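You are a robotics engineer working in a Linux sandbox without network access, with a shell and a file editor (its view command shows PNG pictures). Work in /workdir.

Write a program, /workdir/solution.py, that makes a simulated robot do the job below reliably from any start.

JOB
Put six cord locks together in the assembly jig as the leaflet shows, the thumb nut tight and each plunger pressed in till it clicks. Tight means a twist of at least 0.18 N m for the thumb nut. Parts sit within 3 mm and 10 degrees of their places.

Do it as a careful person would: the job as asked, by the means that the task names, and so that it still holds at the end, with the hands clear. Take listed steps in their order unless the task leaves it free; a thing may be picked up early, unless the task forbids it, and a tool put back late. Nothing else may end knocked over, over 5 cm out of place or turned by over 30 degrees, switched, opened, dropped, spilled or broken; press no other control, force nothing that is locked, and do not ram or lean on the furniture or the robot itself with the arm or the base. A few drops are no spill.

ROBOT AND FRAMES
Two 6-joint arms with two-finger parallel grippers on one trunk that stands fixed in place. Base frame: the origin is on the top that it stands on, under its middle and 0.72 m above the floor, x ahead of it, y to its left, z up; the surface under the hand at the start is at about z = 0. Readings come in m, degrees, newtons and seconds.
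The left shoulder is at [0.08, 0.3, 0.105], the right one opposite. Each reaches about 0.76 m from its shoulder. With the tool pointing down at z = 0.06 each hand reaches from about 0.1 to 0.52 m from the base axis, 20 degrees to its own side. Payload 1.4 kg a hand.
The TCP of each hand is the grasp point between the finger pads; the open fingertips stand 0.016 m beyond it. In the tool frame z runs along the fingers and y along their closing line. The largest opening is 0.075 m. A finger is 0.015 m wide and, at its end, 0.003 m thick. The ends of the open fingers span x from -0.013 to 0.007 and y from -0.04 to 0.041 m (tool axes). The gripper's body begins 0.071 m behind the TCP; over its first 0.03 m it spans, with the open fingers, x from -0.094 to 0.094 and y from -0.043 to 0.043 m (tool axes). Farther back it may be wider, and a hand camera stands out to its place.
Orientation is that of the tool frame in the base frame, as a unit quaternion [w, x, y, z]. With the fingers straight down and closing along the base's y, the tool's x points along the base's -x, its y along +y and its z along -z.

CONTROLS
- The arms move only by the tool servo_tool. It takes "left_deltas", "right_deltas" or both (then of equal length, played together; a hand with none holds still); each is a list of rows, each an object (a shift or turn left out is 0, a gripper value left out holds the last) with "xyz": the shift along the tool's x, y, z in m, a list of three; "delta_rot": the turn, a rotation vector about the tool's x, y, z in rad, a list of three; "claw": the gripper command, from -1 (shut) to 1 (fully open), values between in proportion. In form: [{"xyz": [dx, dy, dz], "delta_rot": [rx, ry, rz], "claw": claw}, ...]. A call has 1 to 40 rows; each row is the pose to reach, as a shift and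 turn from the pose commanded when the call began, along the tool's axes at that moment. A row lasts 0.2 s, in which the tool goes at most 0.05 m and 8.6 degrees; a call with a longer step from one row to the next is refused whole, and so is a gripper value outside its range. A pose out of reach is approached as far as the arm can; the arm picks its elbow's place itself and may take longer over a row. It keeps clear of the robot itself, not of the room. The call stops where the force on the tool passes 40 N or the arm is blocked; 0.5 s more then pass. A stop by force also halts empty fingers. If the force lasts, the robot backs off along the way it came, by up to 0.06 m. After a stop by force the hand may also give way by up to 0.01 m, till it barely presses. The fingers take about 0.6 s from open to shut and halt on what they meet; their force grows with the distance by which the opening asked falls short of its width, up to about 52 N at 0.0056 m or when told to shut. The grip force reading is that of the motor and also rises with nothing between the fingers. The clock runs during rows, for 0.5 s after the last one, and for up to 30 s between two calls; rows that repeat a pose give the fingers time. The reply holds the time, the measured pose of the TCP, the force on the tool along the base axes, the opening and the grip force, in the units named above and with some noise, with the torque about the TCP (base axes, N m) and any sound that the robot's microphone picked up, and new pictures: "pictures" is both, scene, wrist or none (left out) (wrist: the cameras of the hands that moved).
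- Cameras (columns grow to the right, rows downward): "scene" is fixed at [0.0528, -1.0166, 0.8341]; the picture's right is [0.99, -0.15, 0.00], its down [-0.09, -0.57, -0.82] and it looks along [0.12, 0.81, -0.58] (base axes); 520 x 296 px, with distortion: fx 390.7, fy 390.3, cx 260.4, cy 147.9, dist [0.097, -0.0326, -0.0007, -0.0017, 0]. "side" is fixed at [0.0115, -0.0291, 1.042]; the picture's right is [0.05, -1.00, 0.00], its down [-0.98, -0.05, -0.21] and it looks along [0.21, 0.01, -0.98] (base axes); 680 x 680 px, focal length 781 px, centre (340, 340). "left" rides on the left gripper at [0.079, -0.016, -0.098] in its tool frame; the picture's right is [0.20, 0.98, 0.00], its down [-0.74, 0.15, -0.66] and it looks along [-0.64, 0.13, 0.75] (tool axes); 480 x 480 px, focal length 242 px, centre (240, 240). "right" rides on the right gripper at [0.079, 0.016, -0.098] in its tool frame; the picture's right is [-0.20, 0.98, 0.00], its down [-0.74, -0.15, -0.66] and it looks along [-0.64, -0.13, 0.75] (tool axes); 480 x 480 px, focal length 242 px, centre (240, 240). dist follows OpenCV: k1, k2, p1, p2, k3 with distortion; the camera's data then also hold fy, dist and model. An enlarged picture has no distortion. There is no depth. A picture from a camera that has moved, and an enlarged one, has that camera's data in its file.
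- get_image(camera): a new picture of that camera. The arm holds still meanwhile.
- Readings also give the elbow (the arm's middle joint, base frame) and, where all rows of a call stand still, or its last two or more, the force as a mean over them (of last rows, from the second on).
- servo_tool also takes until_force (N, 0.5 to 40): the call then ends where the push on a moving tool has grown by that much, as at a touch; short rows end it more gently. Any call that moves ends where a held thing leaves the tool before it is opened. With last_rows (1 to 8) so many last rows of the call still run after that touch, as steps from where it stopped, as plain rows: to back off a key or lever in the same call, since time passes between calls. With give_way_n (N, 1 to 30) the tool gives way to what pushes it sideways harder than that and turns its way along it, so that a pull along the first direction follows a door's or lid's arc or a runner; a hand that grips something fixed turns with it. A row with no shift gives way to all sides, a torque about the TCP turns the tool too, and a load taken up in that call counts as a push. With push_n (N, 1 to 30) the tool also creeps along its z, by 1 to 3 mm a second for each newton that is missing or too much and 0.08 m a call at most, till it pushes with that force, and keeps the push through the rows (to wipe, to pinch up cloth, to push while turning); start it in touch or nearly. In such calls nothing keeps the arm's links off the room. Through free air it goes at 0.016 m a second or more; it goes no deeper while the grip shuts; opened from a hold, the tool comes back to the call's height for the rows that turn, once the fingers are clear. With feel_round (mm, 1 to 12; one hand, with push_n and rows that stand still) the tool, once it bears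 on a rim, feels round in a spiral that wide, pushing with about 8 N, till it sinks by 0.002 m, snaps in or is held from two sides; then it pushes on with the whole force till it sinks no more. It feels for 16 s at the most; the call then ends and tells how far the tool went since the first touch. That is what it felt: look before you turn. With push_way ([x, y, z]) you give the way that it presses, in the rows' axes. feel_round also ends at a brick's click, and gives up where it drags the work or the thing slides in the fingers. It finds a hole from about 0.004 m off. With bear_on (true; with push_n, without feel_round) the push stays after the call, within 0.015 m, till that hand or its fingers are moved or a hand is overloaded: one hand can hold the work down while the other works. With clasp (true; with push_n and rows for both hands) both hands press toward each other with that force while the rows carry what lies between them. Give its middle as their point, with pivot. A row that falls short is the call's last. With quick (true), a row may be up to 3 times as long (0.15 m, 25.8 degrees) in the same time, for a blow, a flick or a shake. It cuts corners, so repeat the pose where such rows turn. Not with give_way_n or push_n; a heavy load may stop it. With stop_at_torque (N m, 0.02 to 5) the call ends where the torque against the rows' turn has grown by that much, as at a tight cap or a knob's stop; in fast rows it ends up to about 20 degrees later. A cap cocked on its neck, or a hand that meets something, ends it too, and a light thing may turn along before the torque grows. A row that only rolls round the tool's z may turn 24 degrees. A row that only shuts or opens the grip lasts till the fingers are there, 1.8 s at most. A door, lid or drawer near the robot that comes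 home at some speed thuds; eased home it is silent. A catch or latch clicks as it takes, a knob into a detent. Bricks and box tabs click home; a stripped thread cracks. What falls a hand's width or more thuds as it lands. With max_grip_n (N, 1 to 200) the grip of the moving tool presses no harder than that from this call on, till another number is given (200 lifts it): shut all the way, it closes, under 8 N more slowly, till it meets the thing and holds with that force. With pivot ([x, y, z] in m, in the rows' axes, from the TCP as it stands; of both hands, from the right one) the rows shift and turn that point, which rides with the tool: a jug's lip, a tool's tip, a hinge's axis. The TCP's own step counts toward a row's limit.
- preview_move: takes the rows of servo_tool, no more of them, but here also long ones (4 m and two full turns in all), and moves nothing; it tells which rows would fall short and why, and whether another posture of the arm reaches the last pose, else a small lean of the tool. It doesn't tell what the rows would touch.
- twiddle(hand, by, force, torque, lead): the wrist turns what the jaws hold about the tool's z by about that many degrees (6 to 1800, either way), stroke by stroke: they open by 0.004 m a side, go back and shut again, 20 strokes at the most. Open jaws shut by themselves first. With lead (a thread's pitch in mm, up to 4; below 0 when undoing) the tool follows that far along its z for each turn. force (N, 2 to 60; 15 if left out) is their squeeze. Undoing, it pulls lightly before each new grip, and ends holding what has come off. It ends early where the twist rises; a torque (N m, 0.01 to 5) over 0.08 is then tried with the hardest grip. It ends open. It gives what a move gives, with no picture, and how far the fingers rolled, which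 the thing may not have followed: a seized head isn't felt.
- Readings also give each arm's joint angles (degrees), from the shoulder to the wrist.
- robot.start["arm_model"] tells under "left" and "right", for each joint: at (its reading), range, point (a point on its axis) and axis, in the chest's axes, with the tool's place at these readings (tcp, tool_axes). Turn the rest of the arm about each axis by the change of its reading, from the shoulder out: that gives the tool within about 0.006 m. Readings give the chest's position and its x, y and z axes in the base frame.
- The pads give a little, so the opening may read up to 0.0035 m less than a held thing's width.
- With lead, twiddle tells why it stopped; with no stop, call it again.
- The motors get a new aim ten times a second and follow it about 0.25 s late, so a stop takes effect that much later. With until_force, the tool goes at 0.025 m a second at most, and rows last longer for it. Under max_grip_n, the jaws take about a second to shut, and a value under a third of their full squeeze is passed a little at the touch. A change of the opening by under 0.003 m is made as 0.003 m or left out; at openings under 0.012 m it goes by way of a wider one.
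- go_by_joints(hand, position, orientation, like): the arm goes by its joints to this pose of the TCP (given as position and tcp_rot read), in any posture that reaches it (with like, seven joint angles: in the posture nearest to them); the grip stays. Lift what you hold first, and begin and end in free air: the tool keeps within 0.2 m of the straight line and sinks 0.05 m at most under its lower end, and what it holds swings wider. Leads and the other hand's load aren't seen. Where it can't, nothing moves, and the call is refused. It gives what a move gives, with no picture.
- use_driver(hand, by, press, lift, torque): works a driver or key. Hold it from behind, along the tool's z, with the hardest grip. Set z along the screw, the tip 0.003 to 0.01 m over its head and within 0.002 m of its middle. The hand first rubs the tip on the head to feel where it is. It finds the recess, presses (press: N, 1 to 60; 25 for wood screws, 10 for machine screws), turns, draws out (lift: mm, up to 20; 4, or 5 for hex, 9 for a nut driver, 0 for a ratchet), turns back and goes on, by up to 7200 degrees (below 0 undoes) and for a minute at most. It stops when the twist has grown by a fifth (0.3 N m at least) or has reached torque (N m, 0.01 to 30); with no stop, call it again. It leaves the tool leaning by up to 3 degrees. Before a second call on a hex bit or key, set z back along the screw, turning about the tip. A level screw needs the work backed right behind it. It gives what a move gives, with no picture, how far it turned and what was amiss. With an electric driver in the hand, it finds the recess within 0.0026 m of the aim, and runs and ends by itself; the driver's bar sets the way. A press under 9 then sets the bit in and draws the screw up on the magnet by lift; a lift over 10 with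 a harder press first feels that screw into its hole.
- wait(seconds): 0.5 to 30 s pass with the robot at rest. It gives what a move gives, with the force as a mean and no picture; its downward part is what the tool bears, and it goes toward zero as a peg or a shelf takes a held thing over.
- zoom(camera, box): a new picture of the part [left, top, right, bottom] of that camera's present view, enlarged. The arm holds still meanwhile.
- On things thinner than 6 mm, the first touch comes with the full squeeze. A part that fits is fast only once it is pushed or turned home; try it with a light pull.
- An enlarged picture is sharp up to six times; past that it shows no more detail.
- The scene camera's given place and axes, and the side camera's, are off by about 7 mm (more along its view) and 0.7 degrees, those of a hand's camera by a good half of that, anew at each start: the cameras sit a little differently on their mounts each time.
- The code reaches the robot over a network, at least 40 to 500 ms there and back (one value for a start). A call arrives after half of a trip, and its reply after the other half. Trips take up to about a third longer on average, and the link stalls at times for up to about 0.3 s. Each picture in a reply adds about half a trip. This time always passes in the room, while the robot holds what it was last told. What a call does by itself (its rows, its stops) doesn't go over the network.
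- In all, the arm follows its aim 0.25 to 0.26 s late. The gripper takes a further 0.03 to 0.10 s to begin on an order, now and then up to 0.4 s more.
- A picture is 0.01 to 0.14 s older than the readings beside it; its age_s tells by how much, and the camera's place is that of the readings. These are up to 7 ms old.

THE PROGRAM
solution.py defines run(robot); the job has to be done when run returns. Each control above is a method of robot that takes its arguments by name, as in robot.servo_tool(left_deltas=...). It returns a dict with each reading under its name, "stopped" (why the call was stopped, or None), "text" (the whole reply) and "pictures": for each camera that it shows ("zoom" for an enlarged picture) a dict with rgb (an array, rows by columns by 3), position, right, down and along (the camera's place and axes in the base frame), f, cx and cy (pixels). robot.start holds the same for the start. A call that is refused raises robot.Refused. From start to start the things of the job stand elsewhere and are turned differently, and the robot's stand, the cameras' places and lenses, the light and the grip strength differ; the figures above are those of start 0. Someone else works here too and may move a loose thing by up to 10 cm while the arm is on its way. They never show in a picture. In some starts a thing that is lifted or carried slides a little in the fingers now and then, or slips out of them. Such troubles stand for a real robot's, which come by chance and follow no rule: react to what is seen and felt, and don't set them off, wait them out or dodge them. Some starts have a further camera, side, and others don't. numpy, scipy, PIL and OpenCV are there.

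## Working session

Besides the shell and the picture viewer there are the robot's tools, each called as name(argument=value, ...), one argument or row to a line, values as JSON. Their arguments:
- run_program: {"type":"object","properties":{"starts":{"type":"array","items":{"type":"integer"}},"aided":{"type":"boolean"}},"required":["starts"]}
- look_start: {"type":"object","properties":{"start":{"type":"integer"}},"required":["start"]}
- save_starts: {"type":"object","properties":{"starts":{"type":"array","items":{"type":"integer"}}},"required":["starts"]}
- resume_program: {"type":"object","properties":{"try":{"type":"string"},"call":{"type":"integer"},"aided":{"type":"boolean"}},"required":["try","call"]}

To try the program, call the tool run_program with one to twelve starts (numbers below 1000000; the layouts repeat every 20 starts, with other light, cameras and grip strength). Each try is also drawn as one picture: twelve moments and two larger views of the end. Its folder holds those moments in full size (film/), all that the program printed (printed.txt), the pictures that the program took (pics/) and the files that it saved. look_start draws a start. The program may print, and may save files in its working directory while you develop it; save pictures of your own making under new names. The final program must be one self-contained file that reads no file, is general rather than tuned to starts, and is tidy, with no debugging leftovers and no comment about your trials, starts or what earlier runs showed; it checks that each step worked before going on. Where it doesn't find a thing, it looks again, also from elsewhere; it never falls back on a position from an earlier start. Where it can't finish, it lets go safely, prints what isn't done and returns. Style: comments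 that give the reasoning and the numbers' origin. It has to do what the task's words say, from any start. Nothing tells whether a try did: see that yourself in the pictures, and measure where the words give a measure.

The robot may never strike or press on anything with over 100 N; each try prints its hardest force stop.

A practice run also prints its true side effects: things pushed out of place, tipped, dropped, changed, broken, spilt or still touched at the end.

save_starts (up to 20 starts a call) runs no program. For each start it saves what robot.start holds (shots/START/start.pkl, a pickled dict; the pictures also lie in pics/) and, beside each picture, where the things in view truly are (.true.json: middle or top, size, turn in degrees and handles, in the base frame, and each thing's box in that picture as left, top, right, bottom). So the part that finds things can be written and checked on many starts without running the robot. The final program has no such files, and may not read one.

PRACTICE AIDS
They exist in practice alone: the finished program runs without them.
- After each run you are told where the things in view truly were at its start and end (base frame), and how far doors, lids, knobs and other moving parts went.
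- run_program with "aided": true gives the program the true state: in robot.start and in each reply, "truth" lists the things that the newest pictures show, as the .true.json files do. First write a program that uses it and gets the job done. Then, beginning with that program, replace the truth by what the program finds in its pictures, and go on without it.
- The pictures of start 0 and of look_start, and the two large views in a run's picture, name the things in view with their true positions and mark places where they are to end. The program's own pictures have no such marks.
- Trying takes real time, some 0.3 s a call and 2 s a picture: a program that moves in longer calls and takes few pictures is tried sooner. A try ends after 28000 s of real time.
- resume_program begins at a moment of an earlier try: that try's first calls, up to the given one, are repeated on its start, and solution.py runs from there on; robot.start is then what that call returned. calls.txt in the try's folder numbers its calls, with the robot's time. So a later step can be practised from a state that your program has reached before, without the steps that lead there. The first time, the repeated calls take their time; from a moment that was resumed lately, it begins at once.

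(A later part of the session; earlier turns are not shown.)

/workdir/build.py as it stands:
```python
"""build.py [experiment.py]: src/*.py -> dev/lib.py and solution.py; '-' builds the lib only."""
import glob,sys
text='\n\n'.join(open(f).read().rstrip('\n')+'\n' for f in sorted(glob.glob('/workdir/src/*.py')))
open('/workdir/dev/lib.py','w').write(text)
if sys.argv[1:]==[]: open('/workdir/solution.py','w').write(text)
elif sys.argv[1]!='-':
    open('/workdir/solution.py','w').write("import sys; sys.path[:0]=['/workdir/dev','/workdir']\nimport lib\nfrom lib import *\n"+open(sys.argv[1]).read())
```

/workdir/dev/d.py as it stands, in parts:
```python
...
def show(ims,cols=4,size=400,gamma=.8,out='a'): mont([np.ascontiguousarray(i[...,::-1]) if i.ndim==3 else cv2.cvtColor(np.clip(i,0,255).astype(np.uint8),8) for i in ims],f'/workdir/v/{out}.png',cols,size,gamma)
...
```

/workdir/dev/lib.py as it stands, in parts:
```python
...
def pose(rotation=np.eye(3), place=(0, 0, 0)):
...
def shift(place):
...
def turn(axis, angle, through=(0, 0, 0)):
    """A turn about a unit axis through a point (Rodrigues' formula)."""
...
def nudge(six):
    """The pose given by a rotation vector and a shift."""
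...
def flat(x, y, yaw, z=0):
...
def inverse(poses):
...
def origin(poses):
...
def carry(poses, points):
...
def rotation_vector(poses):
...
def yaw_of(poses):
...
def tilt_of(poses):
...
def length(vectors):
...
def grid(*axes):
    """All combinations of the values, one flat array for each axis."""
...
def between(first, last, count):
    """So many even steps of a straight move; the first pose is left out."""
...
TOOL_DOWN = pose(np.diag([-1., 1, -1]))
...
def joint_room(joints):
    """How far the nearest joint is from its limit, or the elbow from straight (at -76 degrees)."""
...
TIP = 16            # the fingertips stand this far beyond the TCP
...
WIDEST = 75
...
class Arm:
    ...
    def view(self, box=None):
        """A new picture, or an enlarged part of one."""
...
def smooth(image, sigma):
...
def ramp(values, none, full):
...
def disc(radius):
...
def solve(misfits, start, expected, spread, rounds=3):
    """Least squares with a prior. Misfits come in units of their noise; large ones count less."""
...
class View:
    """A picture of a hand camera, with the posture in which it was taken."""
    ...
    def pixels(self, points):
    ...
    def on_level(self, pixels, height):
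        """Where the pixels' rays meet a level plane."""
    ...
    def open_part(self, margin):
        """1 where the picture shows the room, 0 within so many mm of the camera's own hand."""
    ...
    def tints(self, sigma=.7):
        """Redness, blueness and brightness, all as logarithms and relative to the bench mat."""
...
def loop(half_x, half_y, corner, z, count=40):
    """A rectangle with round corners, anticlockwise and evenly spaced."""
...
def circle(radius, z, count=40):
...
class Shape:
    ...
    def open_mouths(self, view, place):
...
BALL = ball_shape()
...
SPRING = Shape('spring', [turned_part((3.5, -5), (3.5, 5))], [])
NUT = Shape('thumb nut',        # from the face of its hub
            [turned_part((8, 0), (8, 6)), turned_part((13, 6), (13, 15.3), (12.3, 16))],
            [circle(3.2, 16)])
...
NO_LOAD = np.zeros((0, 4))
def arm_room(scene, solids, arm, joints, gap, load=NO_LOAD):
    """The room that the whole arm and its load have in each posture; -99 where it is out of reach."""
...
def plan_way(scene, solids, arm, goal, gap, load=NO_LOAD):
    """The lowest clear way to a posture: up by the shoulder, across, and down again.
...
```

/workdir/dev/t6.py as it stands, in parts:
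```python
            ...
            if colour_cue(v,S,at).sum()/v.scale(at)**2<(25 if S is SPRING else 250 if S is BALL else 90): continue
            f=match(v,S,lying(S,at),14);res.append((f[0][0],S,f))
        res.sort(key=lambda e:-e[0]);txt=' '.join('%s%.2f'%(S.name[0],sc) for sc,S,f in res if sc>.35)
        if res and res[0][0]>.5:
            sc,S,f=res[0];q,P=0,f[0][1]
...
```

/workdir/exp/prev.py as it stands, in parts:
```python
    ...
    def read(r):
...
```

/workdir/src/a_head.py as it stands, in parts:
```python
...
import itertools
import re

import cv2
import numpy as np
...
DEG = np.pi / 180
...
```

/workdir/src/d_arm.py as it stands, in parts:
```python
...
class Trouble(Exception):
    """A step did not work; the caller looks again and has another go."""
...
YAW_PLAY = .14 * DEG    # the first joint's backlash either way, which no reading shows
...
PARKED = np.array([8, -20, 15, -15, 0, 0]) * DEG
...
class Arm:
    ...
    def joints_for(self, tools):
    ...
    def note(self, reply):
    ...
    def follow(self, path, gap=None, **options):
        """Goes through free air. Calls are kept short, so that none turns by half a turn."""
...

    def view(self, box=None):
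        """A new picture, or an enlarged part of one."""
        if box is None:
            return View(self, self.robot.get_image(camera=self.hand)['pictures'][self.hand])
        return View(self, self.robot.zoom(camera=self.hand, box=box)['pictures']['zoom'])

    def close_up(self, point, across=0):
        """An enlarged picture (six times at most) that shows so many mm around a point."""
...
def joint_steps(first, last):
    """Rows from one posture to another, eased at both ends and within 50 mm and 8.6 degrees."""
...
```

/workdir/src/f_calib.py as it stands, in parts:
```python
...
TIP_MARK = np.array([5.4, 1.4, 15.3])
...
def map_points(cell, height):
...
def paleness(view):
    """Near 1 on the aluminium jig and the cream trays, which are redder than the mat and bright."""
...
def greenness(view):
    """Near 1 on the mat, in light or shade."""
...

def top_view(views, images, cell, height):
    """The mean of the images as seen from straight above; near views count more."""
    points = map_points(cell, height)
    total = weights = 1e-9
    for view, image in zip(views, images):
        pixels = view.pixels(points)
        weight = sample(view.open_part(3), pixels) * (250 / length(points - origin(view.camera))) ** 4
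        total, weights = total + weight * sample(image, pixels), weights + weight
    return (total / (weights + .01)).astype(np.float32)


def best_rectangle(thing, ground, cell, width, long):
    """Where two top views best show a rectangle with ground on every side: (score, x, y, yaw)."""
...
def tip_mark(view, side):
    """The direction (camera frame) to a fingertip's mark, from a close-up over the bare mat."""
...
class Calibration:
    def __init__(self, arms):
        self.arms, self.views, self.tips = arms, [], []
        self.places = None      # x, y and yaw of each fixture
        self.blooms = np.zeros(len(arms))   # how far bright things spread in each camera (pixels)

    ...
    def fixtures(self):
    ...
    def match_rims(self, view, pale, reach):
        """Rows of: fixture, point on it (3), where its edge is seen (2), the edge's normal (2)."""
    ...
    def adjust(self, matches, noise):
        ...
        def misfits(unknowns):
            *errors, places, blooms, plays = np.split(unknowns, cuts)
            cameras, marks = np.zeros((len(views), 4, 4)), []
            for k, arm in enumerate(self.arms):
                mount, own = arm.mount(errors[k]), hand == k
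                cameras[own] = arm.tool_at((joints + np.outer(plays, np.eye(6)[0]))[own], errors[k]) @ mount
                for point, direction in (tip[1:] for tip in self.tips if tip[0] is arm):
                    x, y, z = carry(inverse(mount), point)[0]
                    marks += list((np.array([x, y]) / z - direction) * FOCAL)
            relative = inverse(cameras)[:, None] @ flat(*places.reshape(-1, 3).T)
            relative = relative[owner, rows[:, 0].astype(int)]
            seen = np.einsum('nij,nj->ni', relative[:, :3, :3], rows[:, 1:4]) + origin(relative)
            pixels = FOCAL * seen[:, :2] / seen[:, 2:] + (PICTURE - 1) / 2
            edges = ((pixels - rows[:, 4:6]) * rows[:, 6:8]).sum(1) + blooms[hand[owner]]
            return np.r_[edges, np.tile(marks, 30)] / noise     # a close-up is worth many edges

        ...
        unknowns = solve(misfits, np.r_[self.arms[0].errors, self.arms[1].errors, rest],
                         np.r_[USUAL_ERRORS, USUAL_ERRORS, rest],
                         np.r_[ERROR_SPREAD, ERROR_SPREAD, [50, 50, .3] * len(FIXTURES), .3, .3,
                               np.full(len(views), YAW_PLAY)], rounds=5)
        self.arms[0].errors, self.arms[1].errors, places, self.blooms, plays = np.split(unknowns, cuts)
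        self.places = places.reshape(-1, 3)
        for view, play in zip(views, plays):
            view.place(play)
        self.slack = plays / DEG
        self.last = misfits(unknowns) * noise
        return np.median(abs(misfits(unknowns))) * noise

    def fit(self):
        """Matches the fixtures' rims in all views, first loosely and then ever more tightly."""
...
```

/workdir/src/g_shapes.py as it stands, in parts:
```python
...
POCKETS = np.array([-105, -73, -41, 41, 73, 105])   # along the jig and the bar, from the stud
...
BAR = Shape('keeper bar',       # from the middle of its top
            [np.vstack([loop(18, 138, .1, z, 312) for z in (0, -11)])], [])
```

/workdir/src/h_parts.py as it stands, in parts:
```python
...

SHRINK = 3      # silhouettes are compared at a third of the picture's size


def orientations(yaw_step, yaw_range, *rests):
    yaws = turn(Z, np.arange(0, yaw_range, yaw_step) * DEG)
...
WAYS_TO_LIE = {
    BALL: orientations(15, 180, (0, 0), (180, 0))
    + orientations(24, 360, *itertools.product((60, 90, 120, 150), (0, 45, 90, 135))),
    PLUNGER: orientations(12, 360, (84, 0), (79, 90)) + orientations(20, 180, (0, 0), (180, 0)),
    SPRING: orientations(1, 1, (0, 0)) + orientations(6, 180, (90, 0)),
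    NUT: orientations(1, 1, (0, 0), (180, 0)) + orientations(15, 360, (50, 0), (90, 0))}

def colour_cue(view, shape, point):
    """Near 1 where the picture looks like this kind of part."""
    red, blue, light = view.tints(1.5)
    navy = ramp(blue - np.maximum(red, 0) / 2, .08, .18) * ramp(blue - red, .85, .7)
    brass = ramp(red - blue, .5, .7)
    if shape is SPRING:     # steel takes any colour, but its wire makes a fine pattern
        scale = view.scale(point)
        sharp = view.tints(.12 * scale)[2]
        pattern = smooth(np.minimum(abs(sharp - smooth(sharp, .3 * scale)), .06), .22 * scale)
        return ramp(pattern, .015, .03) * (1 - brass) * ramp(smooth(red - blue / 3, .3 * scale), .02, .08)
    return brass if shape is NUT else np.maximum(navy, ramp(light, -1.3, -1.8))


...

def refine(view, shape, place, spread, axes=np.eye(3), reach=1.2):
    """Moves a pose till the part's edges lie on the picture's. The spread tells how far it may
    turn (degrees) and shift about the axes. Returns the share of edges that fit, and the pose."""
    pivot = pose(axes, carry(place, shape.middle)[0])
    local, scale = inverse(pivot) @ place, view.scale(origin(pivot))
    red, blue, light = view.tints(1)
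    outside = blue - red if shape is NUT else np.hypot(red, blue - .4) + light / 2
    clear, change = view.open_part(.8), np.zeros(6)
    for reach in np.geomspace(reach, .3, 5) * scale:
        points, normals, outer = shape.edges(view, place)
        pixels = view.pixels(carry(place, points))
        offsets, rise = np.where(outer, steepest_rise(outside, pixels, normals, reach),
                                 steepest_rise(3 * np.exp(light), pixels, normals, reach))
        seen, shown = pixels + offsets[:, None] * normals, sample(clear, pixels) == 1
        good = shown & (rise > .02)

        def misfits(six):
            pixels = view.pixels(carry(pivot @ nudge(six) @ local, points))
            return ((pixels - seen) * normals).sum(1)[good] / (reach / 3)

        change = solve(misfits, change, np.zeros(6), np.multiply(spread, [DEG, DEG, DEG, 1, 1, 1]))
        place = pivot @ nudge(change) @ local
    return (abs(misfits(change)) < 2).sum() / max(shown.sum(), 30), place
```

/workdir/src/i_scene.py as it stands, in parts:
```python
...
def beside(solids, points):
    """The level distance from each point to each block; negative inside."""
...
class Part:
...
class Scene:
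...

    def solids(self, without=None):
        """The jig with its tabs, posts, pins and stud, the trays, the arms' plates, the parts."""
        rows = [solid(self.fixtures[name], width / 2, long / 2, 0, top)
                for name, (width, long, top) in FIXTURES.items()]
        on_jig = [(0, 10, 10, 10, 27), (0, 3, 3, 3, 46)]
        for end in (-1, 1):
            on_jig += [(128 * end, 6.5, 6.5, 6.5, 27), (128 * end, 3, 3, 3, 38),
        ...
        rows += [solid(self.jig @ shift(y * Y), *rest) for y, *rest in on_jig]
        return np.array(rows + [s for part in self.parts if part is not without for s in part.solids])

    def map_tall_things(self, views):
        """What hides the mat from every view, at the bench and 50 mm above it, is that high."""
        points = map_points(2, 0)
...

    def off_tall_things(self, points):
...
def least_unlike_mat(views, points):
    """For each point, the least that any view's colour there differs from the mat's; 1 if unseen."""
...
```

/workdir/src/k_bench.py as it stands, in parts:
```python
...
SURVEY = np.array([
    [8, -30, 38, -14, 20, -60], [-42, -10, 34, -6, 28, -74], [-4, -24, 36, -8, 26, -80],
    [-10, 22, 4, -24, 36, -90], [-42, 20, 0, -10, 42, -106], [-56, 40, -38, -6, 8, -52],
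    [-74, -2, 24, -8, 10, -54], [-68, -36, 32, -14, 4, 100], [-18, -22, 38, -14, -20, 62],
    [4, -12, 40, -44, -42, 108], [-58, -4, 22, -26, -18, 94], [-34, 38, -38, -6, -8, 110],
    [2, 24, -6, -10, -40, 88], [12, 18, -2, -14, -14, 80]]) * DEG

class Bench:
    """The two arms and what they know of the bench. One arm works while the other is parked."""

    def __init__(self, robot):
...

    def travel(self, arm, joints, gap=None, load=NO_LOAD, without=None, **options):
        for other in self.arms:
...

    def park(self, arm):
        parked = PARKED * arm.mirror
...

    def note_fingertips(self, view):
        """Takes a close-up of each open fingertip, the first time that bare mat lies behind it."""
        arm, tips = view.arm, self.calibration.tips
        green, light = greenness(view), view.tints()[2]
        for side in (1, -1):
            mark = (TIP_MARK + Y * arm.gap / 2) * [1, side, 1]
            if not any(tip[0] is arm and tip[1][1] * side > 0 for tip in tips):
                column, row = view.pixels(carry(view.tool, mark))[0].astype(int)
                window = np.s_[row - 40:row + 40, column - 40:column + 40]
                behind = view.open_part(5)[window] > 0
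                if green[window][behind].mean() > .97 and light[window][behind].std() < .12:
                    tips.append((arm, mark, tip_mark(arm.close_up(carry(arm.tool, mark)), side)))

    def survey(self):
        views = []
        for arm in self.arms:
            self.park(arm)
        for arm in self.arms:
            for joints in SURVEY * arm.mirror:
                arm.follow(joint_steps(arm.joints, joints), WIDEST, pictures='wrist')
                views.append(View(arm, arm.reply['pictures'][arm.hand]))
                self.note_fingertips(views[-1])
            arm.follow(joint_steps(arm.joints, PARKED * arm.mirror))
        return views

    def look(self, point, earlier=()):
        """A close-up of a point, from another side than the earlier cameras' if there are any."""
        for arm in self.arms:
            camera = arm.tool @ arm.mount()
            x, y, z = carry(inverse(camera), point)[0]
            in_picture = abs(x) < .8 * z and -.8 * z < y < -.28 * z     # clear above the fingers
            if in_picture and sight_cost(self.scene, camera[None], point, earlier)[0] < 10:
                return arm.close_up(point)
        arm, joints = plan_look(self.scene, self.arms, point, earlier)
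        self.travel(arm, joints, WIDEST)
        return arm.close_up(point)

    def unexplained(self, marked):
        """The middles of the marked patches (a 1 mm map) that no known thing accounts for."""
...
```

View /workdir/v/a.png

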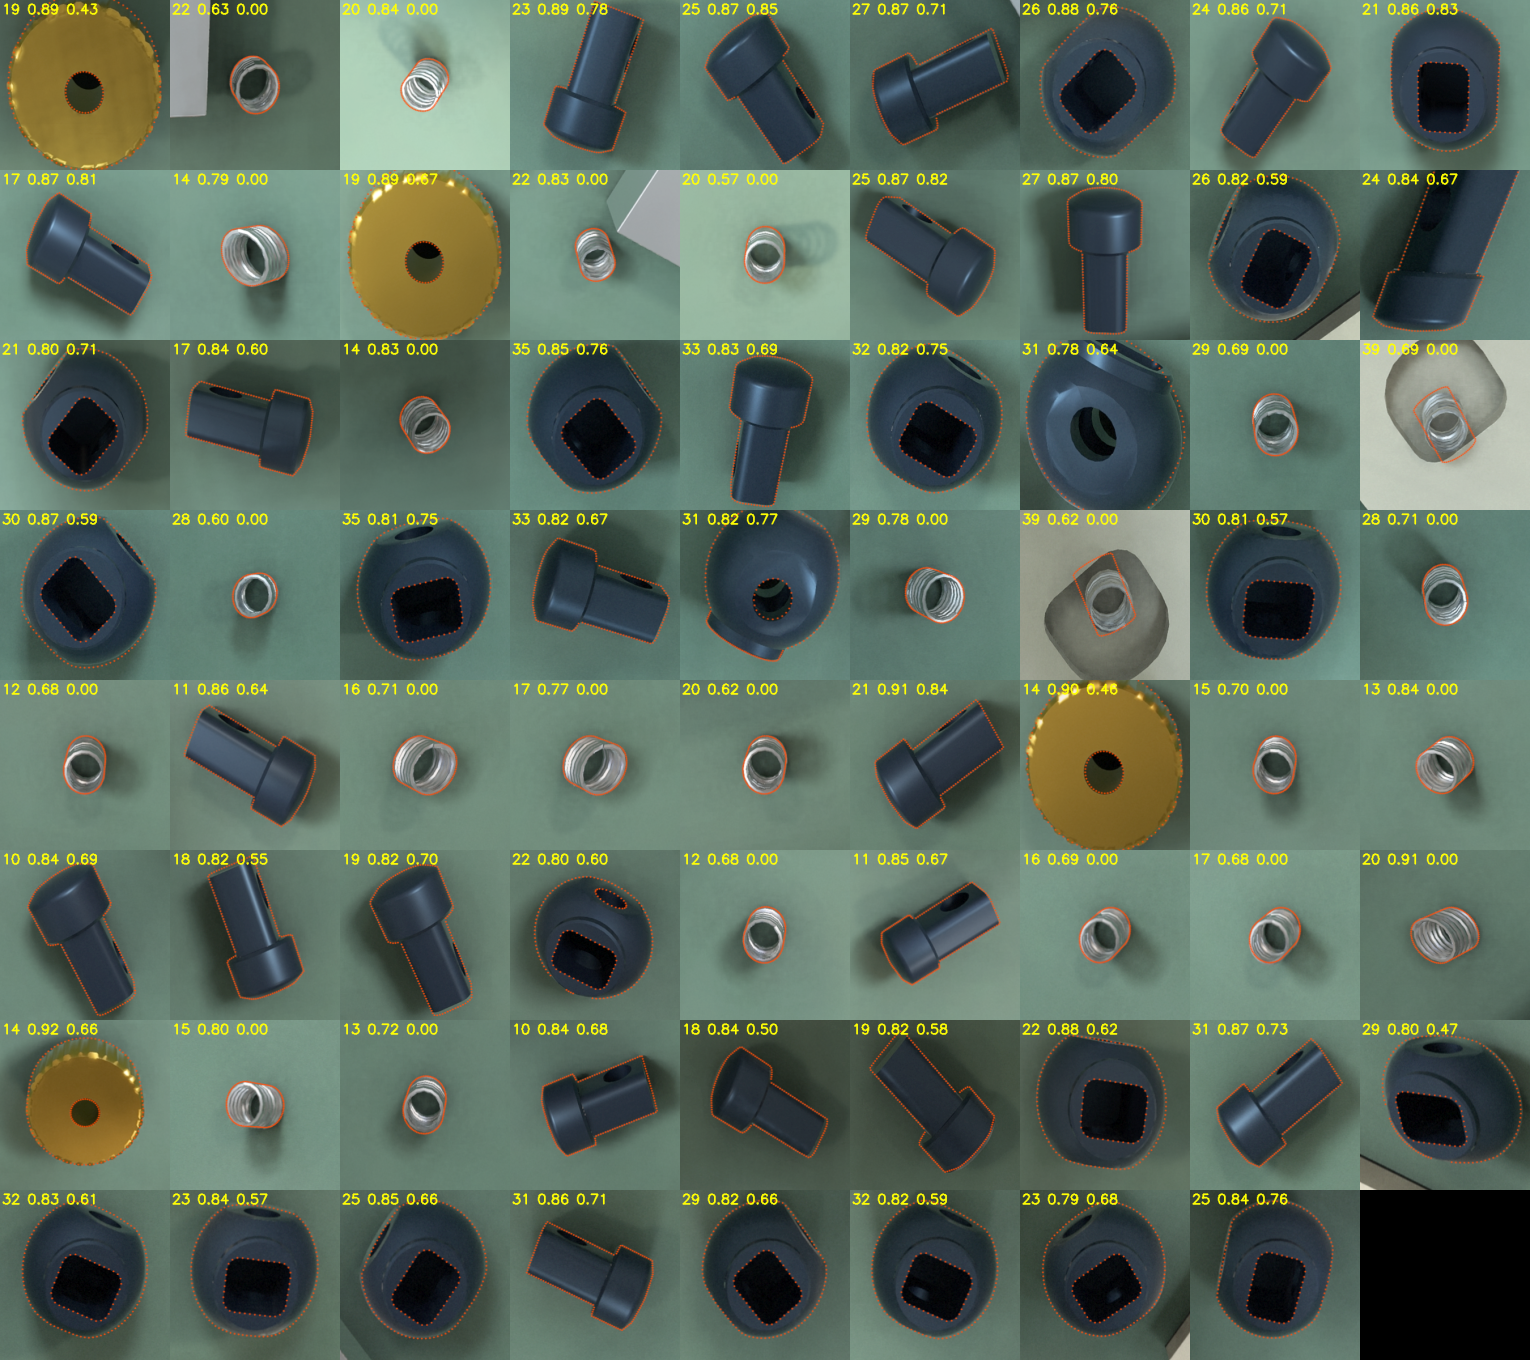

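```bash
cd /workdir && python3 - <<'E'
p='/workdir/src/h_parts.py';s=open(p).read()
a=s.index('def colour_cue');b=s.index('def refine')
s=s[:a]+'''def shrunk(image):
    return cv2.resize(image.astype(np.float32), None, fx=1 / SHRINK, fy=1 / SHRINK,
                      interpolation=cv2.INTER_AREA)


def cues(view, shape, point):
    """What the silhouettes are compared with. The first layer is near 1 where the picture looks like
    this kind of part. For a spring the others give the way the wire runs, else the dark holes."""
    red, blue, light = view.tints(1.5)
    body, clear = ramp(red - blue, .5, .7), view.open_part(.3) > 0
    if shape is SPRING:     # steel takes on any colour, but its wire makes a fine pattern
        scale = view.scale(point)
        sharp = view.tints(.12 * scale)[2]
        fine = sharp - smooth(sharp, .3 * scale)
        body = (ramp(smooth(np.minimum(abs(fine), .06), .22 * scale), .015, .03) * (1 - body)
                * ramp(smooth(red - blue / 3, .3 * scale), .02, .08))
        down, right = np.gradient(fine)
        grain = (right + 1j * down) ** 2
        strength = body / (smooth(abs(grain), .25 * scale) + 1e-9)
        layers = [body] + [strength * smooth(part, .25 * scale) for part in (grain.real, grain.imag)]
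    else:
        if shape is not NUT:
            body = ramp(blue - np.maximum(red, 0) / 2, .08, .18) * ramp(blue - red, .85, .7)
            body = np.maximum(body, ramp(light, -1.3, -1.8))
        usual = np.percentile(np.r_[light[(body > .5) & clear], -1], 60)
        layers = [body, ramp(light - usual, -.4, -.9), 0 * body]
    return shrunk(np.where(clear[..., None], np.dstack(layers), UNSEEN))


def stencil(view, shape, place):
    """The weights that score the cues for a part in this pose, and the corner of their box."""
    outlines = [pixels for _, pixels in shape.outlines(view, place)]
    width = int(1.5 * view.scale(origin(place)) / SHRINK + .5)
    corner = np.floor(np.vstack(outlines).min(0) / SHRINK) - width
    size = (np.ceil(np.vstack(outlines).max(0) / SHRINK) + width + 1 - corner).astype(int)[::-1]

    def filled(polygons):
        layer = np.zeros(size * SHRINK, np.uint8)
        for polygon in polygons:
            cv2.fillConvexPoly(layer, (polygon - corner * SHRINK).round().astype(np.int32), 1)
        return shrunk(layer)

    body = filled(outlines)
    band = cv2.dilate(body, disc(width)) - body
    if shape is SPRING:
        wire = carry(place, COIL)
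        order = np.argsort(-length(wire - origin(view.camera)))     # near turns hide far ones
        normals = view.normals(wire, np.cross(place[:3, 2], wire - origin(place))) @ [1, 1j]
        columns, rows = ((view.pixels(wire) + .5) / SHRINK - corner).astype(int)[order].T
        grain = np.zeros(size, complex)
        grain[rows, columns] = normals[order] ** 2
        weights = np.dstack([abs(grain), grain.real, grain.imag]) * [.4, .7, .7] / abs(grain).sum()
    else:
        holes = filled([view.pixels(carry(place, rim)) for rim in shape.open_mouths(view, place)])
        weights = np.dstack([body - holes, 2 * holes - body * (shape is BALL), 0 * body]) / body.sum()
    weights[..., 0] -= band / band.sum() * (.4 if shape is SPRING else .7)
    return weights.astype(np.float32), corner


def match(view, shape, places, reach):
    """Slides each pose's silhouette over the picture, by so many mm at most.
    Returns (score, pose), best first; a good match scores about 0.8."""
    point, pad, found = carry(places[0], shape.middle)[0], 70, []
    layers = cv2.copyMakeBorder(cues(view, shape, point), *[pad] * 4, cv2.BORDER_CONSTANT, value=UNSEEN)
    for place in places:
        weights, corner = stencil(view, shape, place)
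        scores = cv2.matchTemplate(layers, weights, cv2.TM_CCORR)
        slides = (np.indices(scores.shape)[::-1].transpose(1, 2, 0) - pad - corner) * SHRINK
        scores[length(slides) > reach * view.scale(point)] = -1
        best = np.unravel_index(scores.argmax(), scores.shape)
        middle = carry(place, shape.middle)[0]
        slid = view.on_level(view.pixels(middle) + slides[best], middle[2])
        found.append((scores[best], shift(slid - middle) @ place))
        if found[0][0] < .15:   # nothing of the kind is there, however it lies
            break
    return sorted(found, key=lambda entry: -entry[0])


'''+s[b:]
s=s.replace('''at a third of the picture's size
''','''at a third of the picture's size
UNSEEN = (.4, 0, 0)     # cues that count neither for a part nor against it
COIL = np.vstack([circle(*ring, 100) for ring in zip(*grid([2.8, 3.1, 3.35], np.linspace(-4.7, 4.7, 36)))])
''')
open(p,'w').write(s)
E
python3 build.py -; cd dev; sed -i 's/            if colour_cue.*/            if S is not SPRING: continue/; s/lying(S,at),14/lying(S,at,5*(at[2]>9)),14/; s/if sc>.35/if sc>.25/; s/res\[0\]\[0\]>.5/res[0][0]>.4/' t6.py; sed -i "s/            txt+=' q.*/            txt+=' t%d other %.2f'%(tilt_of(P)\/DEG,[s_ for s_,Q in f if abs(tilt_of(Q)-tilt_of(P))>1][0])/" t6.py; time python3 t6.py | paste -sd' ' | fold -w 200
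```

```text
0 s0.32 14 s0.90 t0 other 0.53 | s0.89 t0 other 0.57 20 s0.86 t0 other 0.61 | s0.73 t0 other 0.26 22 s0.84 t0 other 0.33 | s0.86 t0 other 0.52 28 s0.90 t0 other 0.30 | s0.91 t0 other 0.38 29 s0.85 t0 
other 0.34 | s0.91 t0 other 0.51 39 s0.78 t0 other 0.48 | s0.80 t0 other 0.41 40 s0.32 43 s0.26 | s0.32 44 s0.29 | s0.28 5 s0.48 t90 other 0.16 12 s0.88 t0 other 0.31 | s0.90 t0 other 0.35 13 s0.90 t0
 other 0.60 | s0.93 t0 other 0.35 15 s0.90 t0 other 0.34 | s0.84 t0 other 0.53 16 s0.82 t0 other 0.58 | s0.83 t0 other 0.44 17 s0.86 t0 other 0.56 | s0.84 t0 other 0.43 20 s0.84 t0 other 0.32 | s0.94 
t0 other 0.69 28 s0.33 | s0.31 34 s0.29 39 s0.30 | s0.35 40 s0.30
real	0m33.162s
user	1m4.821s
sys	0m0.833s
```

```bash
cd /workdir && python3 - <<'E'
def sub(f,a,b):
    p='/workdir/src/'+f;s=open(p).read();assert s.count(a)==1,(f,a,s.count(a));open(p,'w').write(s.replace(a,b))
def cut(f,a,b,new):
    p='/workdir/src/'+f;s=open(p).read();i=s.index(a);j=s.index(b,i) if b else len(s);open(p,'w').write(s[:i]+new+s[j:])
import inspect
open('/workdir/dev/ed.py','w').write('''def sub(f,a,b):
    import glob;p=glob.glob('/workdir/src/'+f+'*')[0];s=open(p).read();assert s.count(a)==1,(f,a,s.count(a));open(p,'w').write(s.replace(a,b))
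def cut(f,a,b,new):
    import glob;p=glob.glob('/workdir/src/'+f+'*')[0];s=open(p).read();i=s.index(a);j=s.index(b,i) if b else len(s);open(p,'w').write(s[:i]+new+s[j:])
''')
cut('h_parts.py','    point, pad, found =','        if found[0][0]','''    point, found = carry(places[0], shape.middle)[0], []
    layers, steps = cues(view, shape, point), int(reach * view.scale(point) / SHRINK)
    for place in places:
        weights, corner = stencil(view, shape, place)
        window = cv2.warpAffine(layers, np.c_[np.eye(2), steps - corner],
                                np.add(weights.shape[1::-1], 2 * steps), borderValue=UNSEEN)
        _, score, _, at = cv2.minMaxLoc(cv2.matchTemplate(window, weights, cv2.TM_CCORR))
        middle = carry(place, shape.middle)[0]
        slid = view.on_level(view.pixels(middle) + np.subtract(at, steps) * SHRINK, middle[2])
        found.append((score, shift(slid - middle) @ place))
''')
open('/workdir/src/h_parts.py','a').write('''

def laid_down(shape, turns, point, floor):
    """The part in these orientations with its middle over the point, resting on that floor."""
    lowest = carry(turns, shape.points)[..., 2].min(1)
    return shift(np.c_[point[:2] - carry(turns, shape.middle)[:, 0, :2], floor - lowest]) @ turns


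def settled(view, shape, place):
    """Refines the pose of a part that rests on something level."""
    if shape in (SPRING, NUT) and tilt_of(place) < DEG or shape is SPRING:
        return (.7, place) if shape is SPRING else refine(view, shape, place, [.01] * 3 + [5, 5, .01])
    if shape is BALL:
        share, place = refine(view, shape, place, [10, 10, 20, 5, 5, .01])
        if tilt_of(place) > 10 * DEG:
            return share, place
        place = pose(turn(Z, yaw_of(place))[:3, :3], origin(place))     # it stands on its foot
    return refine(view, shape, place, [.01, .01, 20, 5, 5, .01])


def recognise(view, point, floor, shapes, reach):
    """The shape and pose of the part that lies near a point, or None."""
    found = [(score, shape, place) for shape in shapes for score, place
             in match(view, shape, laid_down(shape, np.array(WAYS_TO_LIE[shape]), point, floor), reach)]
    best, best_score = None, 0
    for score, shape, place in sorted(found, key=lambda entry: -entry[0])[:5]:
        if score > .6:      # other things score 0.5 at most
            share, place = settled(view, shape, place)
            if score + share / 3 > best_score:
                best, best_score = (shape, place), score + share / 3
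    return best
''')
sub('h_parts.py','''    if shape in (SPRING, NUT) and tilt_of(place) < DEG or shape is SPRING:
        return (.7, place) if shape is SPRING else refine(view, shape, place, [.01] * 3 + [5, 5, .01])
''','''    if shape is SPRING:     # it has no clean outline
        return .7, place
''')
sub('h_parts.py','[.01, .01, 20, 5, 5, .01])','[.01, .01, .01 if shape is NUT else 20, 5, 5, .01])')
sub('f_calib.py','''        self.slack = plays / DEG
        self.last = misfits(unknowns) * noise
''','')
open('/workdir/src/f_calib.py','a').write('''
    def locate(self, view):
        """Sets a whole picture right by the fixtures' rims in it, and returns that correction."""
        pale, camera, places = paleness(view), view.camera, flat(*self.places.T)
        pivot, change = shift(carry(view.tool, TIP * Z)[0]), np.zeros(7)

        def correction(seven):
            return turn(Z, seven[6], origin(view.arm.foot)) @ pivot @ nudge(seven[:6]) @ inverse(pivot)

        for reach in (4, 3, 2):
            rows = self.match_rims(view, pale, reach)
            points = carry(places[rows[:, 0].astype(int)], rows[:, None, 1:4])[:, 0]

            def misfits(seven):
                view.camera = correction(seven) @ camera
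                off = ((view.pixels(points) - rows[:, 4:6]) * rows[:, 6:8]).sum(1)
                return (off + self.blooms[self.arms.index(view.arm)]) / (reach / 6)

            change = solve(misfits, change, np.zeros(7), np.r_[[.2 * DEG] * 3, [.5] * 3, YAW_PLAY])
            view.camera = correction(change) @ camera
        return correction(change)
''')
sub('i_scene.py','''    def map_tall_things''','''    def floor(self, point):
        """The height of what a loose part would rest on there."""
        for name, places, depth in (('jig', POCKETS, SEAT - FOOT_DROP), ('ball tray', TRAY_POCKETS, 5)):
            if length(carry(self.fixtures[name], np.outer(places, Y))[:, :2] - point[:2]).min() < 9:
                return depth
        solids = self.solids([part for part in self.parts if part.shape is not BAR])
        return solids[beside(solids, point) < 0, 6].max(initial=0)

    def map_tall_things''')
sub('i_scene.py','def solids(self, without=None)','def solids(self, without=())')
sub('i_scene.py','if part is not without','if part not in without')
sub('g_shapes.py','''PINS = ''','''TRAY_POCKETS = np.arange(-90, 91, 36)
FOOT_DROP = 10      # the ball's foot below its middle
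SEAT = 16           # a seated ball's middle above the bench
PINS = ''')
sub('d_arm.py','''    def view(self, box=None)''','''    def reach(self, tool, gap=None, step=12, **options):
        """A short straight move. It goes by the difference from the reading, so that it also takes
        out what the soft joints have left undone."""
        change = inverse(self.tool) @ tool
        count = 1 + int(max(length(origin(change)) / step, length(rotation_vector(change)) / (6 * DEG)))
        path = self.joints_for(between(self.tool, tool, count))
        if joint_room(path).min() < -DEG:
            raise Trouble(f"the {self.hand} arm can't get there")
        self.follow(path, gap, **options)

    def settle(self, tool, within):
        """Each new aim scatters the hand by half a millimetre, so it aims till it is near enough."""
        for _ in range(5):
            if length(origin(self.tool) - origin(tool)) > within:
                self.reach(tool)

    def set_fingers(self, gap, squeeze=200):
        rows = [{'claw': 2 * gap / WIDEST - 1}]
        self.note(self.robot.servo_tool(**{self.hand + '_deltas': rows}, max_grip_n=squeeze))

    def view(self, box=None)''')
cut('k_bench.py','    def travel','    def park','''    def travel(self, arm, joints, gap=None, load=NO_LOAD, without=()):
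        for other in self.arms:
            if other is not arm:
                self.park(other)
        arm.follow(plan_way(self.scene, self.scene.solids(without), arm, joints, arm.gap, load), gap)

''')
cut('k_bench.py','    def note_fingertips','    def look','''    def note_fingertips(self, view):
        """Takes a close-up of an open fingertip whenever barer mat than before lies behind it."""
        arm, tips = view.arm, self.calibration.tips
        green, light = greenness(view), view.tints()[2]
        for side in (1, -1):
            mark = (TIP_MARK + Y * arm.gap / 2) * [1, side, 1]
            column, row = view.pixels(carry(view.tool, mark))[0].astype(int)
            window = np.s_[row - 40:row + 40, column - 40:column + 40]
            behind = view.open_part(5)[window] > 0
            clutter = 3 * (1 - green[window][behind].mean()) + light[window][behind].std()
            if (arm, side) not in tips or clutter < .7 * tips[arm, side][0] - .05:
                tips[arm, side] = clutter, mark, tip_mark(arm.close_up(carry(arm.tool, mark)), side)

    def survey(self, arm):
        for each in self.arms:
            self.park(each)
        views = []
        for joints in SURVEY * arm.mirror:
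            arm.follow(joint_steps(arm.joints, joints), WIDEST, pictures='wrist')
            views.append(View(arm, arm.reply['pictures'][arm.hand]))
            if self.scene is None:
                self.note_fingertips(views[-1])
        arm.follow(joint_steps(arm.joints, PARKED * arm.mirror))
        return views

    def get_bearings(self):
        views = self.calibration.views = [view for arm in self.arms for view in self.survey(arm)]
        self.calibration.fit()
        scene = Scene(self.calibration.fixtures)
        scene.parts.append(Part(BAR, find_bar(views)))
        scene.map_tall_things(views)
        self.scene = scene
        self.search(views)

''')
sub('f_calib.py','self.tips = arms, [], []','self.tips = arms, [], {}')
sub('f_calib.py','for point, direction in (tip[1:] for tip in self.tips if tip[0] is arm):','for _, point, direction in (self.tips[arm, side] for side in (1, -1)):')
s=open('/workdir/src/k_bench.py').read().replace('arm.close_up(point)','arm.close_up(point, 46)');open('/workdir/src/k_bench.py','w').write(s)
cut('k_bench.py','    def unexplained',None,'''    def missing(self):
        return [shape for shape in WAYS_TO_LIE
                if sum(part.shape is shape for part in self.scene.parts) < (1 if shape is NUT else 6)]

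    def inspect(self, point, reach=10):
        """Looks closely for a missing part near a point, and notes and returns it if it is there."""
        scene, floor = self.scene, self.scene.floor(point)
        view = self.look(np.r_[point[:2], floor + 7])
        found = recognise(view, point, floor, WAYS_TO_LIE, reach)
        if found and scene.floor(Part(*found).middle) != floor:
            point = Part(*found).middle
            found = recognise(view, point, scene.floor(point), found[:1], reach)
        if found and found[0] in self.missing():
            part = Part(*found)
            if all(length(part.middle - other.middle) > 6 for other in scene.parts):
                scene.parts.append(part)
                return part
        return None

    def unexplained(self, marked):
        """Points in the marked patches (a 1 mm map) that no known thing accounts for."""
        points, left = map_points(1, 0)[marked], np.zeros(marked.shape, np.uint8)
        left[marked] = beside(self.scene.solids(), points).min(1) > 2.5
        depth = smooth(cv2.distanceTransform(left, cv2.DIST_L2, 5), 1)
        return map_points(1, 0)[(depth > 1.3) & (depth == cv2.dilate(depth, disc(9)))]

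    def inspect_patches(self, marked):
        """Goes from patch to patch, the nearest first, as long as parts are missing."""
        at = np.array([300, -500, 0])
        while self.missing() and len(spots := self.unexplained(marked)):
            at = min(spots, key=lambda spot: length(spot - at) + 500 * (spot[1] * at[1] < 0))
            marked &= length(map_points(1, 0) - at) > 8
            with suppress(Trouble):
                self.inspect(at)

    def search(self, views):
        """Finds what is missing, the likeliest places first. Steel doesn't show from afar on the
        trays and the jig, so they are looked over from close by."""
        scene, points = self.scene, map_points(1, 4)
        unlike = least_unlike_mat(views, points) * (length(points) > 58) * (points[..., 0] > 10)
        unlike[unlike > .95] = 0
        aside = scene.off_tall_things(points)
        self.inspect_patches((unlike > .085) & (aside > 20))
        spots = [carry(scene.fixtures['ball tray'], np.outer(TRAY_POCKETS, Y)),
                 carry(scene.jig, [[0, -150, 0], [0, 150, 0]])]
        for spot in np.vstack(spots):
            if self.missing():
                with suppress(Trouble):
                    self.inspect(spot, 12)
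        self.inspect_patches((unlike > .07) & (aside > 3))
''')
sub('k_bench.py','''class Bench:''','''def find_bar(views):
    blue = top_view(views, map(blueness, views), 2, BAR_HEIGHT)
    score, *place = best_rectangle(blue, 1 - blue, 2, *np.ptp(BAR.points, axis=0)[:2])
    if score < .2:
        raise Trouble("the keeper bar isn't to be seen")
    return flat(*place, BAR_HEIGHT)


class Bench:''')
sub('f_calib.py','''def top_view''','''def blueness(view):
    """Near 1 on the keeper bar."""
    red, blue, _ = view.tints()
    return ramp(blue, .3, .45) * ramp(red, -.15, -.3)


def top_view''')
sub('g_shapes.py','PINS = ','BAR_HEIGHT = 11\nPINS = ')
sub('a_head.py','import re\n','import re\nfrom contextlib import suppress\n')
E
cat > dev/rig.py <<'E'
"""dev harness: counts calls, keeps truth, checkpoints."""
import pickle,os,time,numpy as np
np.set_printoptions(precision=2,suppress=True,linewidth=190)
class Spy:
    def __init__(s,robot,n=0): s.r=robot;s.n=n;s.truth={};s.start=robot.start;s.Refused=robot.Refused;s.last=[]
    def __reduce__(s): return (str,('',))
    def __getattr__(s,k):
        def f(**kw):
            s.n+=1;r=getattr(s.r,k)(**kw)
            if r.get('truth'): s.last=r['truth']
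            return r
        return f
    def near(s,name,p):
        c=[t for t in s.last if name in t['name']]
        if not c: return None
        t=min(c,key=lambda t:np.linalg.norm(np.array(t['centre'])*1000-p));return (np.array(t['centre'])*1000).round(1),t.get('yaw'),t.get('tilt')
def save(B):
    os.makedirs('ck',exist_ok=True);V=B.calibration.views;B.calibration.views=[];R=[a.reply for a in B.arms]
    for a in B.arms: a.reply=None
    pickle.dump(B,open('ck/%d.pkl'%B.robot.n,'wb'));B.calibration.views=V
    for a,r in zip(B.arms,R): a.reply=r
def load(robot,run,n):
    B=pickle.load(open(f'/workdir/runs/{run}/ck/{n}.pkl','rb'));B.robot=Spy(robot,n)
    for a in B.arms: a.robot=B.robot
    return B
E
cat > exp/e1.py <<'E'
from rig import *
def run(robot):
    t0=time.time();R=Spy(robot);B=Bench(R);B.get_bearings();save(B);print(R.n,time.time()-t0,time.process_time(),[s.name for s in B.missing()])
    Zs=[]
    for p in ([0,0,30],[0,128,28],[0,-128,28],[0,41,14],[0,-73,14],[0,105,14]):
        P=carry(B.scene.jig,p)[0]
        for arm in B.arms:
            if p[1]*arm.side<0: continue
            for yaw,pitch in ((90,0),(270,0),(180,0),(180-90*arm.side,-30)):
                T=shift(P)@turn(Z,yaw*DEG)@TOOL_DOWN@turn(Y,pitch*DEG)@shift([0,0,-50]);j=arm.joints_for(T)
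                if arm_room(B.scene,B.scene.solids(),arm,j[None],75)[0]<5: print('skip',p,yaw,pitch);continue
                B.travel(arm,j,75);f=arm.view();c=B.calibration.locate(f);v=arm.close_up(P,40);v.camera=c@v.camera;Zs.append((p,f,v))
                print(p[1],arm.hand,yaw,pitch,carry(c,P)[0]-P,rotation_vector(c)/DEG)
    bar=B.scene.parts[0];Bs=[B.look(q) for q in list(carry(bar.place,[[0,0,0],[0,120,0]]))+list(carry(B.scene.fixtures['plunger tray'],[[-15,18,8],[15,18,8]]))]
    for a in B.arms: a.reply=None
    pickle.dump((B,Zs,Bs),open('i.pkl','wb'))
E
python3 build.py exp/e1.py
```

```text
(no output)
```

run_program(
  starts=[120],
  aided=true,
)

```text
start 120: the program ran to its end; ended at 516 s after 305 calls; force stops 0; side effects: none; picture: runs/016_start120/film.png
truly, at the start (base frame, m): keeper bar middle [0.39, 0.098, 0.006], turned -90.0 degrees; cord lock ball middle [0.442, 0.092, 0.01], turned -42.0 degrees; small spring middle [0.445, 0.021, 0.005], turned -56.0 degrees; cord lock ball middle [0.205, 0.182, 0.01], turned 73.0 degrees; small spring middle [0.33, 0.102, 0.01], turned -83.0 degrees; cord lock ball middle [0.233, 0.309, 0.01], turned 35.0 degrees; small spring middle [0.467, -0.262, 0.005], turned -94.0 degrees; cord lock ball middle [0.191, 0.134, 0.009], turned 77.0 degrees; small spring middle [0.154, 0.041, 0.005], turned -142.0 degrees; cord lock ball middle [0.337, -0.031, 0.01], turned -153.0 degrees; small spring middle [0.172, -0.201, 0.005], turned -19.0 degrees; cord lock ball middle [0.394, -0.177, 0.01], turned -115.0 degrees; small spring middle [0.255, -0.165, 0.005], turned 121.0 degrees; thumb nut middle [0.242, -0.21, 0.008], turned 103.0 degrees; loose plunger middle [0.148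, 0.219, 0.006], turned -16.0 degrees; loose plunger middle [0.264, -0.024, 0.006], turned 167.0 degrees
truly, at the end (base frame, m): keeper bar middle [0.39, 0.098, 0.006], turned -90.0 degrees; cord lock ball middle [0.452, 0.121, 0.01], turned -40.0 degrees; small spring middle [0.445, 0.021, 0.005], turned -56.0 degrees; cord lock ball middle [0.205, 0.182, 0.01], turned 73.0 degrees; small spring middle [0.33, 0.102, 0.01], turned -83.0 degrees; cord lock ball middle [0.233, 0.309, 0.01], turned 35.0 degrees; small spring middle [0.467, -0.262, 0.005], turned -94.0 degrees; cord lock ball middle [0.191, 0.134, 0.009], turned 77.0 degrees; small spring middle [0.154, 0.041, 0.005], turned -142.0 degrees; cord lock ball middle [0.337, -0.031, 0.01], turned -153.0 degrees; small spring middle [0.172, -0.201, 0.005], turned -19.0 degrees; cord lock ball middle [0.394, -0.177, 0.01], turned -115.0 degrees; small spring middle [0.255, -0.165, 0.005], turned 121.0 degrees; thumb nut middle [0.242, -0.21, 0.008], turned 103.0 degrees; loose plunger middle [0.148, 0.219, 0.006], turned -16.0 degrees; loose plunger middle [0.264, -0.024, 0.006], turned 167.0 degrees
255 307.56186985969543 91.214518926 ['ball']
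skip [0, 0, 30] 90 0
0 left 270 0 [0.57 0.81 0.6 ] [ 0.08 -0.2   0.13]
0 left 180 0 [ 1.84  1.39 -0.69] [-0.02  0.03  0.3 ]
skip [0, 0, 30] 90 -30
0 right 90 0 [ 0.91 -0.41  0.37] [-0.14  0.09 -0.25]
skip [0, 0, 30] 270 0
0 right 180 0 [ 0.89 -0.46 -0.3 ] [-0.19  0.13 -0.2 ]
skip [0, 0, 30] 270 -30
skip [0, 128, 28] 90 0
128 left 270 0 [0.2  1.75 0.43] [ 0.11 -0.05  0.29]
skip [0, 128, 28] 180 0
skip [0, 128, 28] 90 -30
-128 right 90 0 [-0.1  -0.45  0.63] [-0.26  0.14 -0.17]
skip [0, -128, 28] 270 0
skip [0, -128, 28] 180 0
skip [0, -128, 28] 270 -30
skip [0, 41, 14] 90 0
41 left 270 0 [ 1.22  1.68 -0.  ] [ 0.24 -0.06  0.31]
41 left 180 0 [ 1.25  1.21 -0.52] [0.01 0.12 0.28]
skip [0, 41, 14] 90 -30
-73 right 90 0 [ 0.3  -0.65  0.43] [-0.2   0.08 -0.23]
skip [0, -73, 14] 270 0
skip [0, -73, 14] 180 0
skip [0, -73, 14] 270 -30
skip [0, 105, 14] 90 0
105 left 270 0 [0.41 1.74 0.39] [ 0.17 -0.05  0.33]
105 left 180 0 [ 0.82  1.   -0.09] [-0.01  0.08  0.22]
skip [0, 105, 14] 90 -30
```

```bash
cd /workdir && cat > dev/t7.py <<'E'
from d import *
B,Zs,Bs=pickle.load(open('/workdir/runs/016_start120/i.pkl','rb'));J=B.scene.jig;ims=[]
def dots(im,v,P,c):
    for p in v.pixels(P): cv2.circle(im,tuple((p*16).astype(int)),18,c,-1,16,4)
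for p,f,v in Zs:
    im=v.rgb.copy();T=J@shift([0,p[1],0])
    if p[1]==0: L=[circle(10,27),circle(3,44,16),circle(2,46,16),circle(10,16)]
    elif abs(p[1])==128: L=[circle(6.5,27),circle(3,34,16),circle(1,38,8),circle(6.5,16)]
    else: L=[loop(9.4,11.4,4,16),loop(9.4,11.4,4,6)]
    for l,c in zip(L,[(255,0,0),(0,160,0),(0,0,255),(255,0,255)]): dots(im,v,carry(T,l),c)
    ims.append(im)
ims=[ims[k] for k in (0,1,3,4,5,6,7,8)]+[v.rgb for v in Bs]
show(ims,4,380,1)
E
cd dev; python3 t7.py
```

```text
(no output)
```

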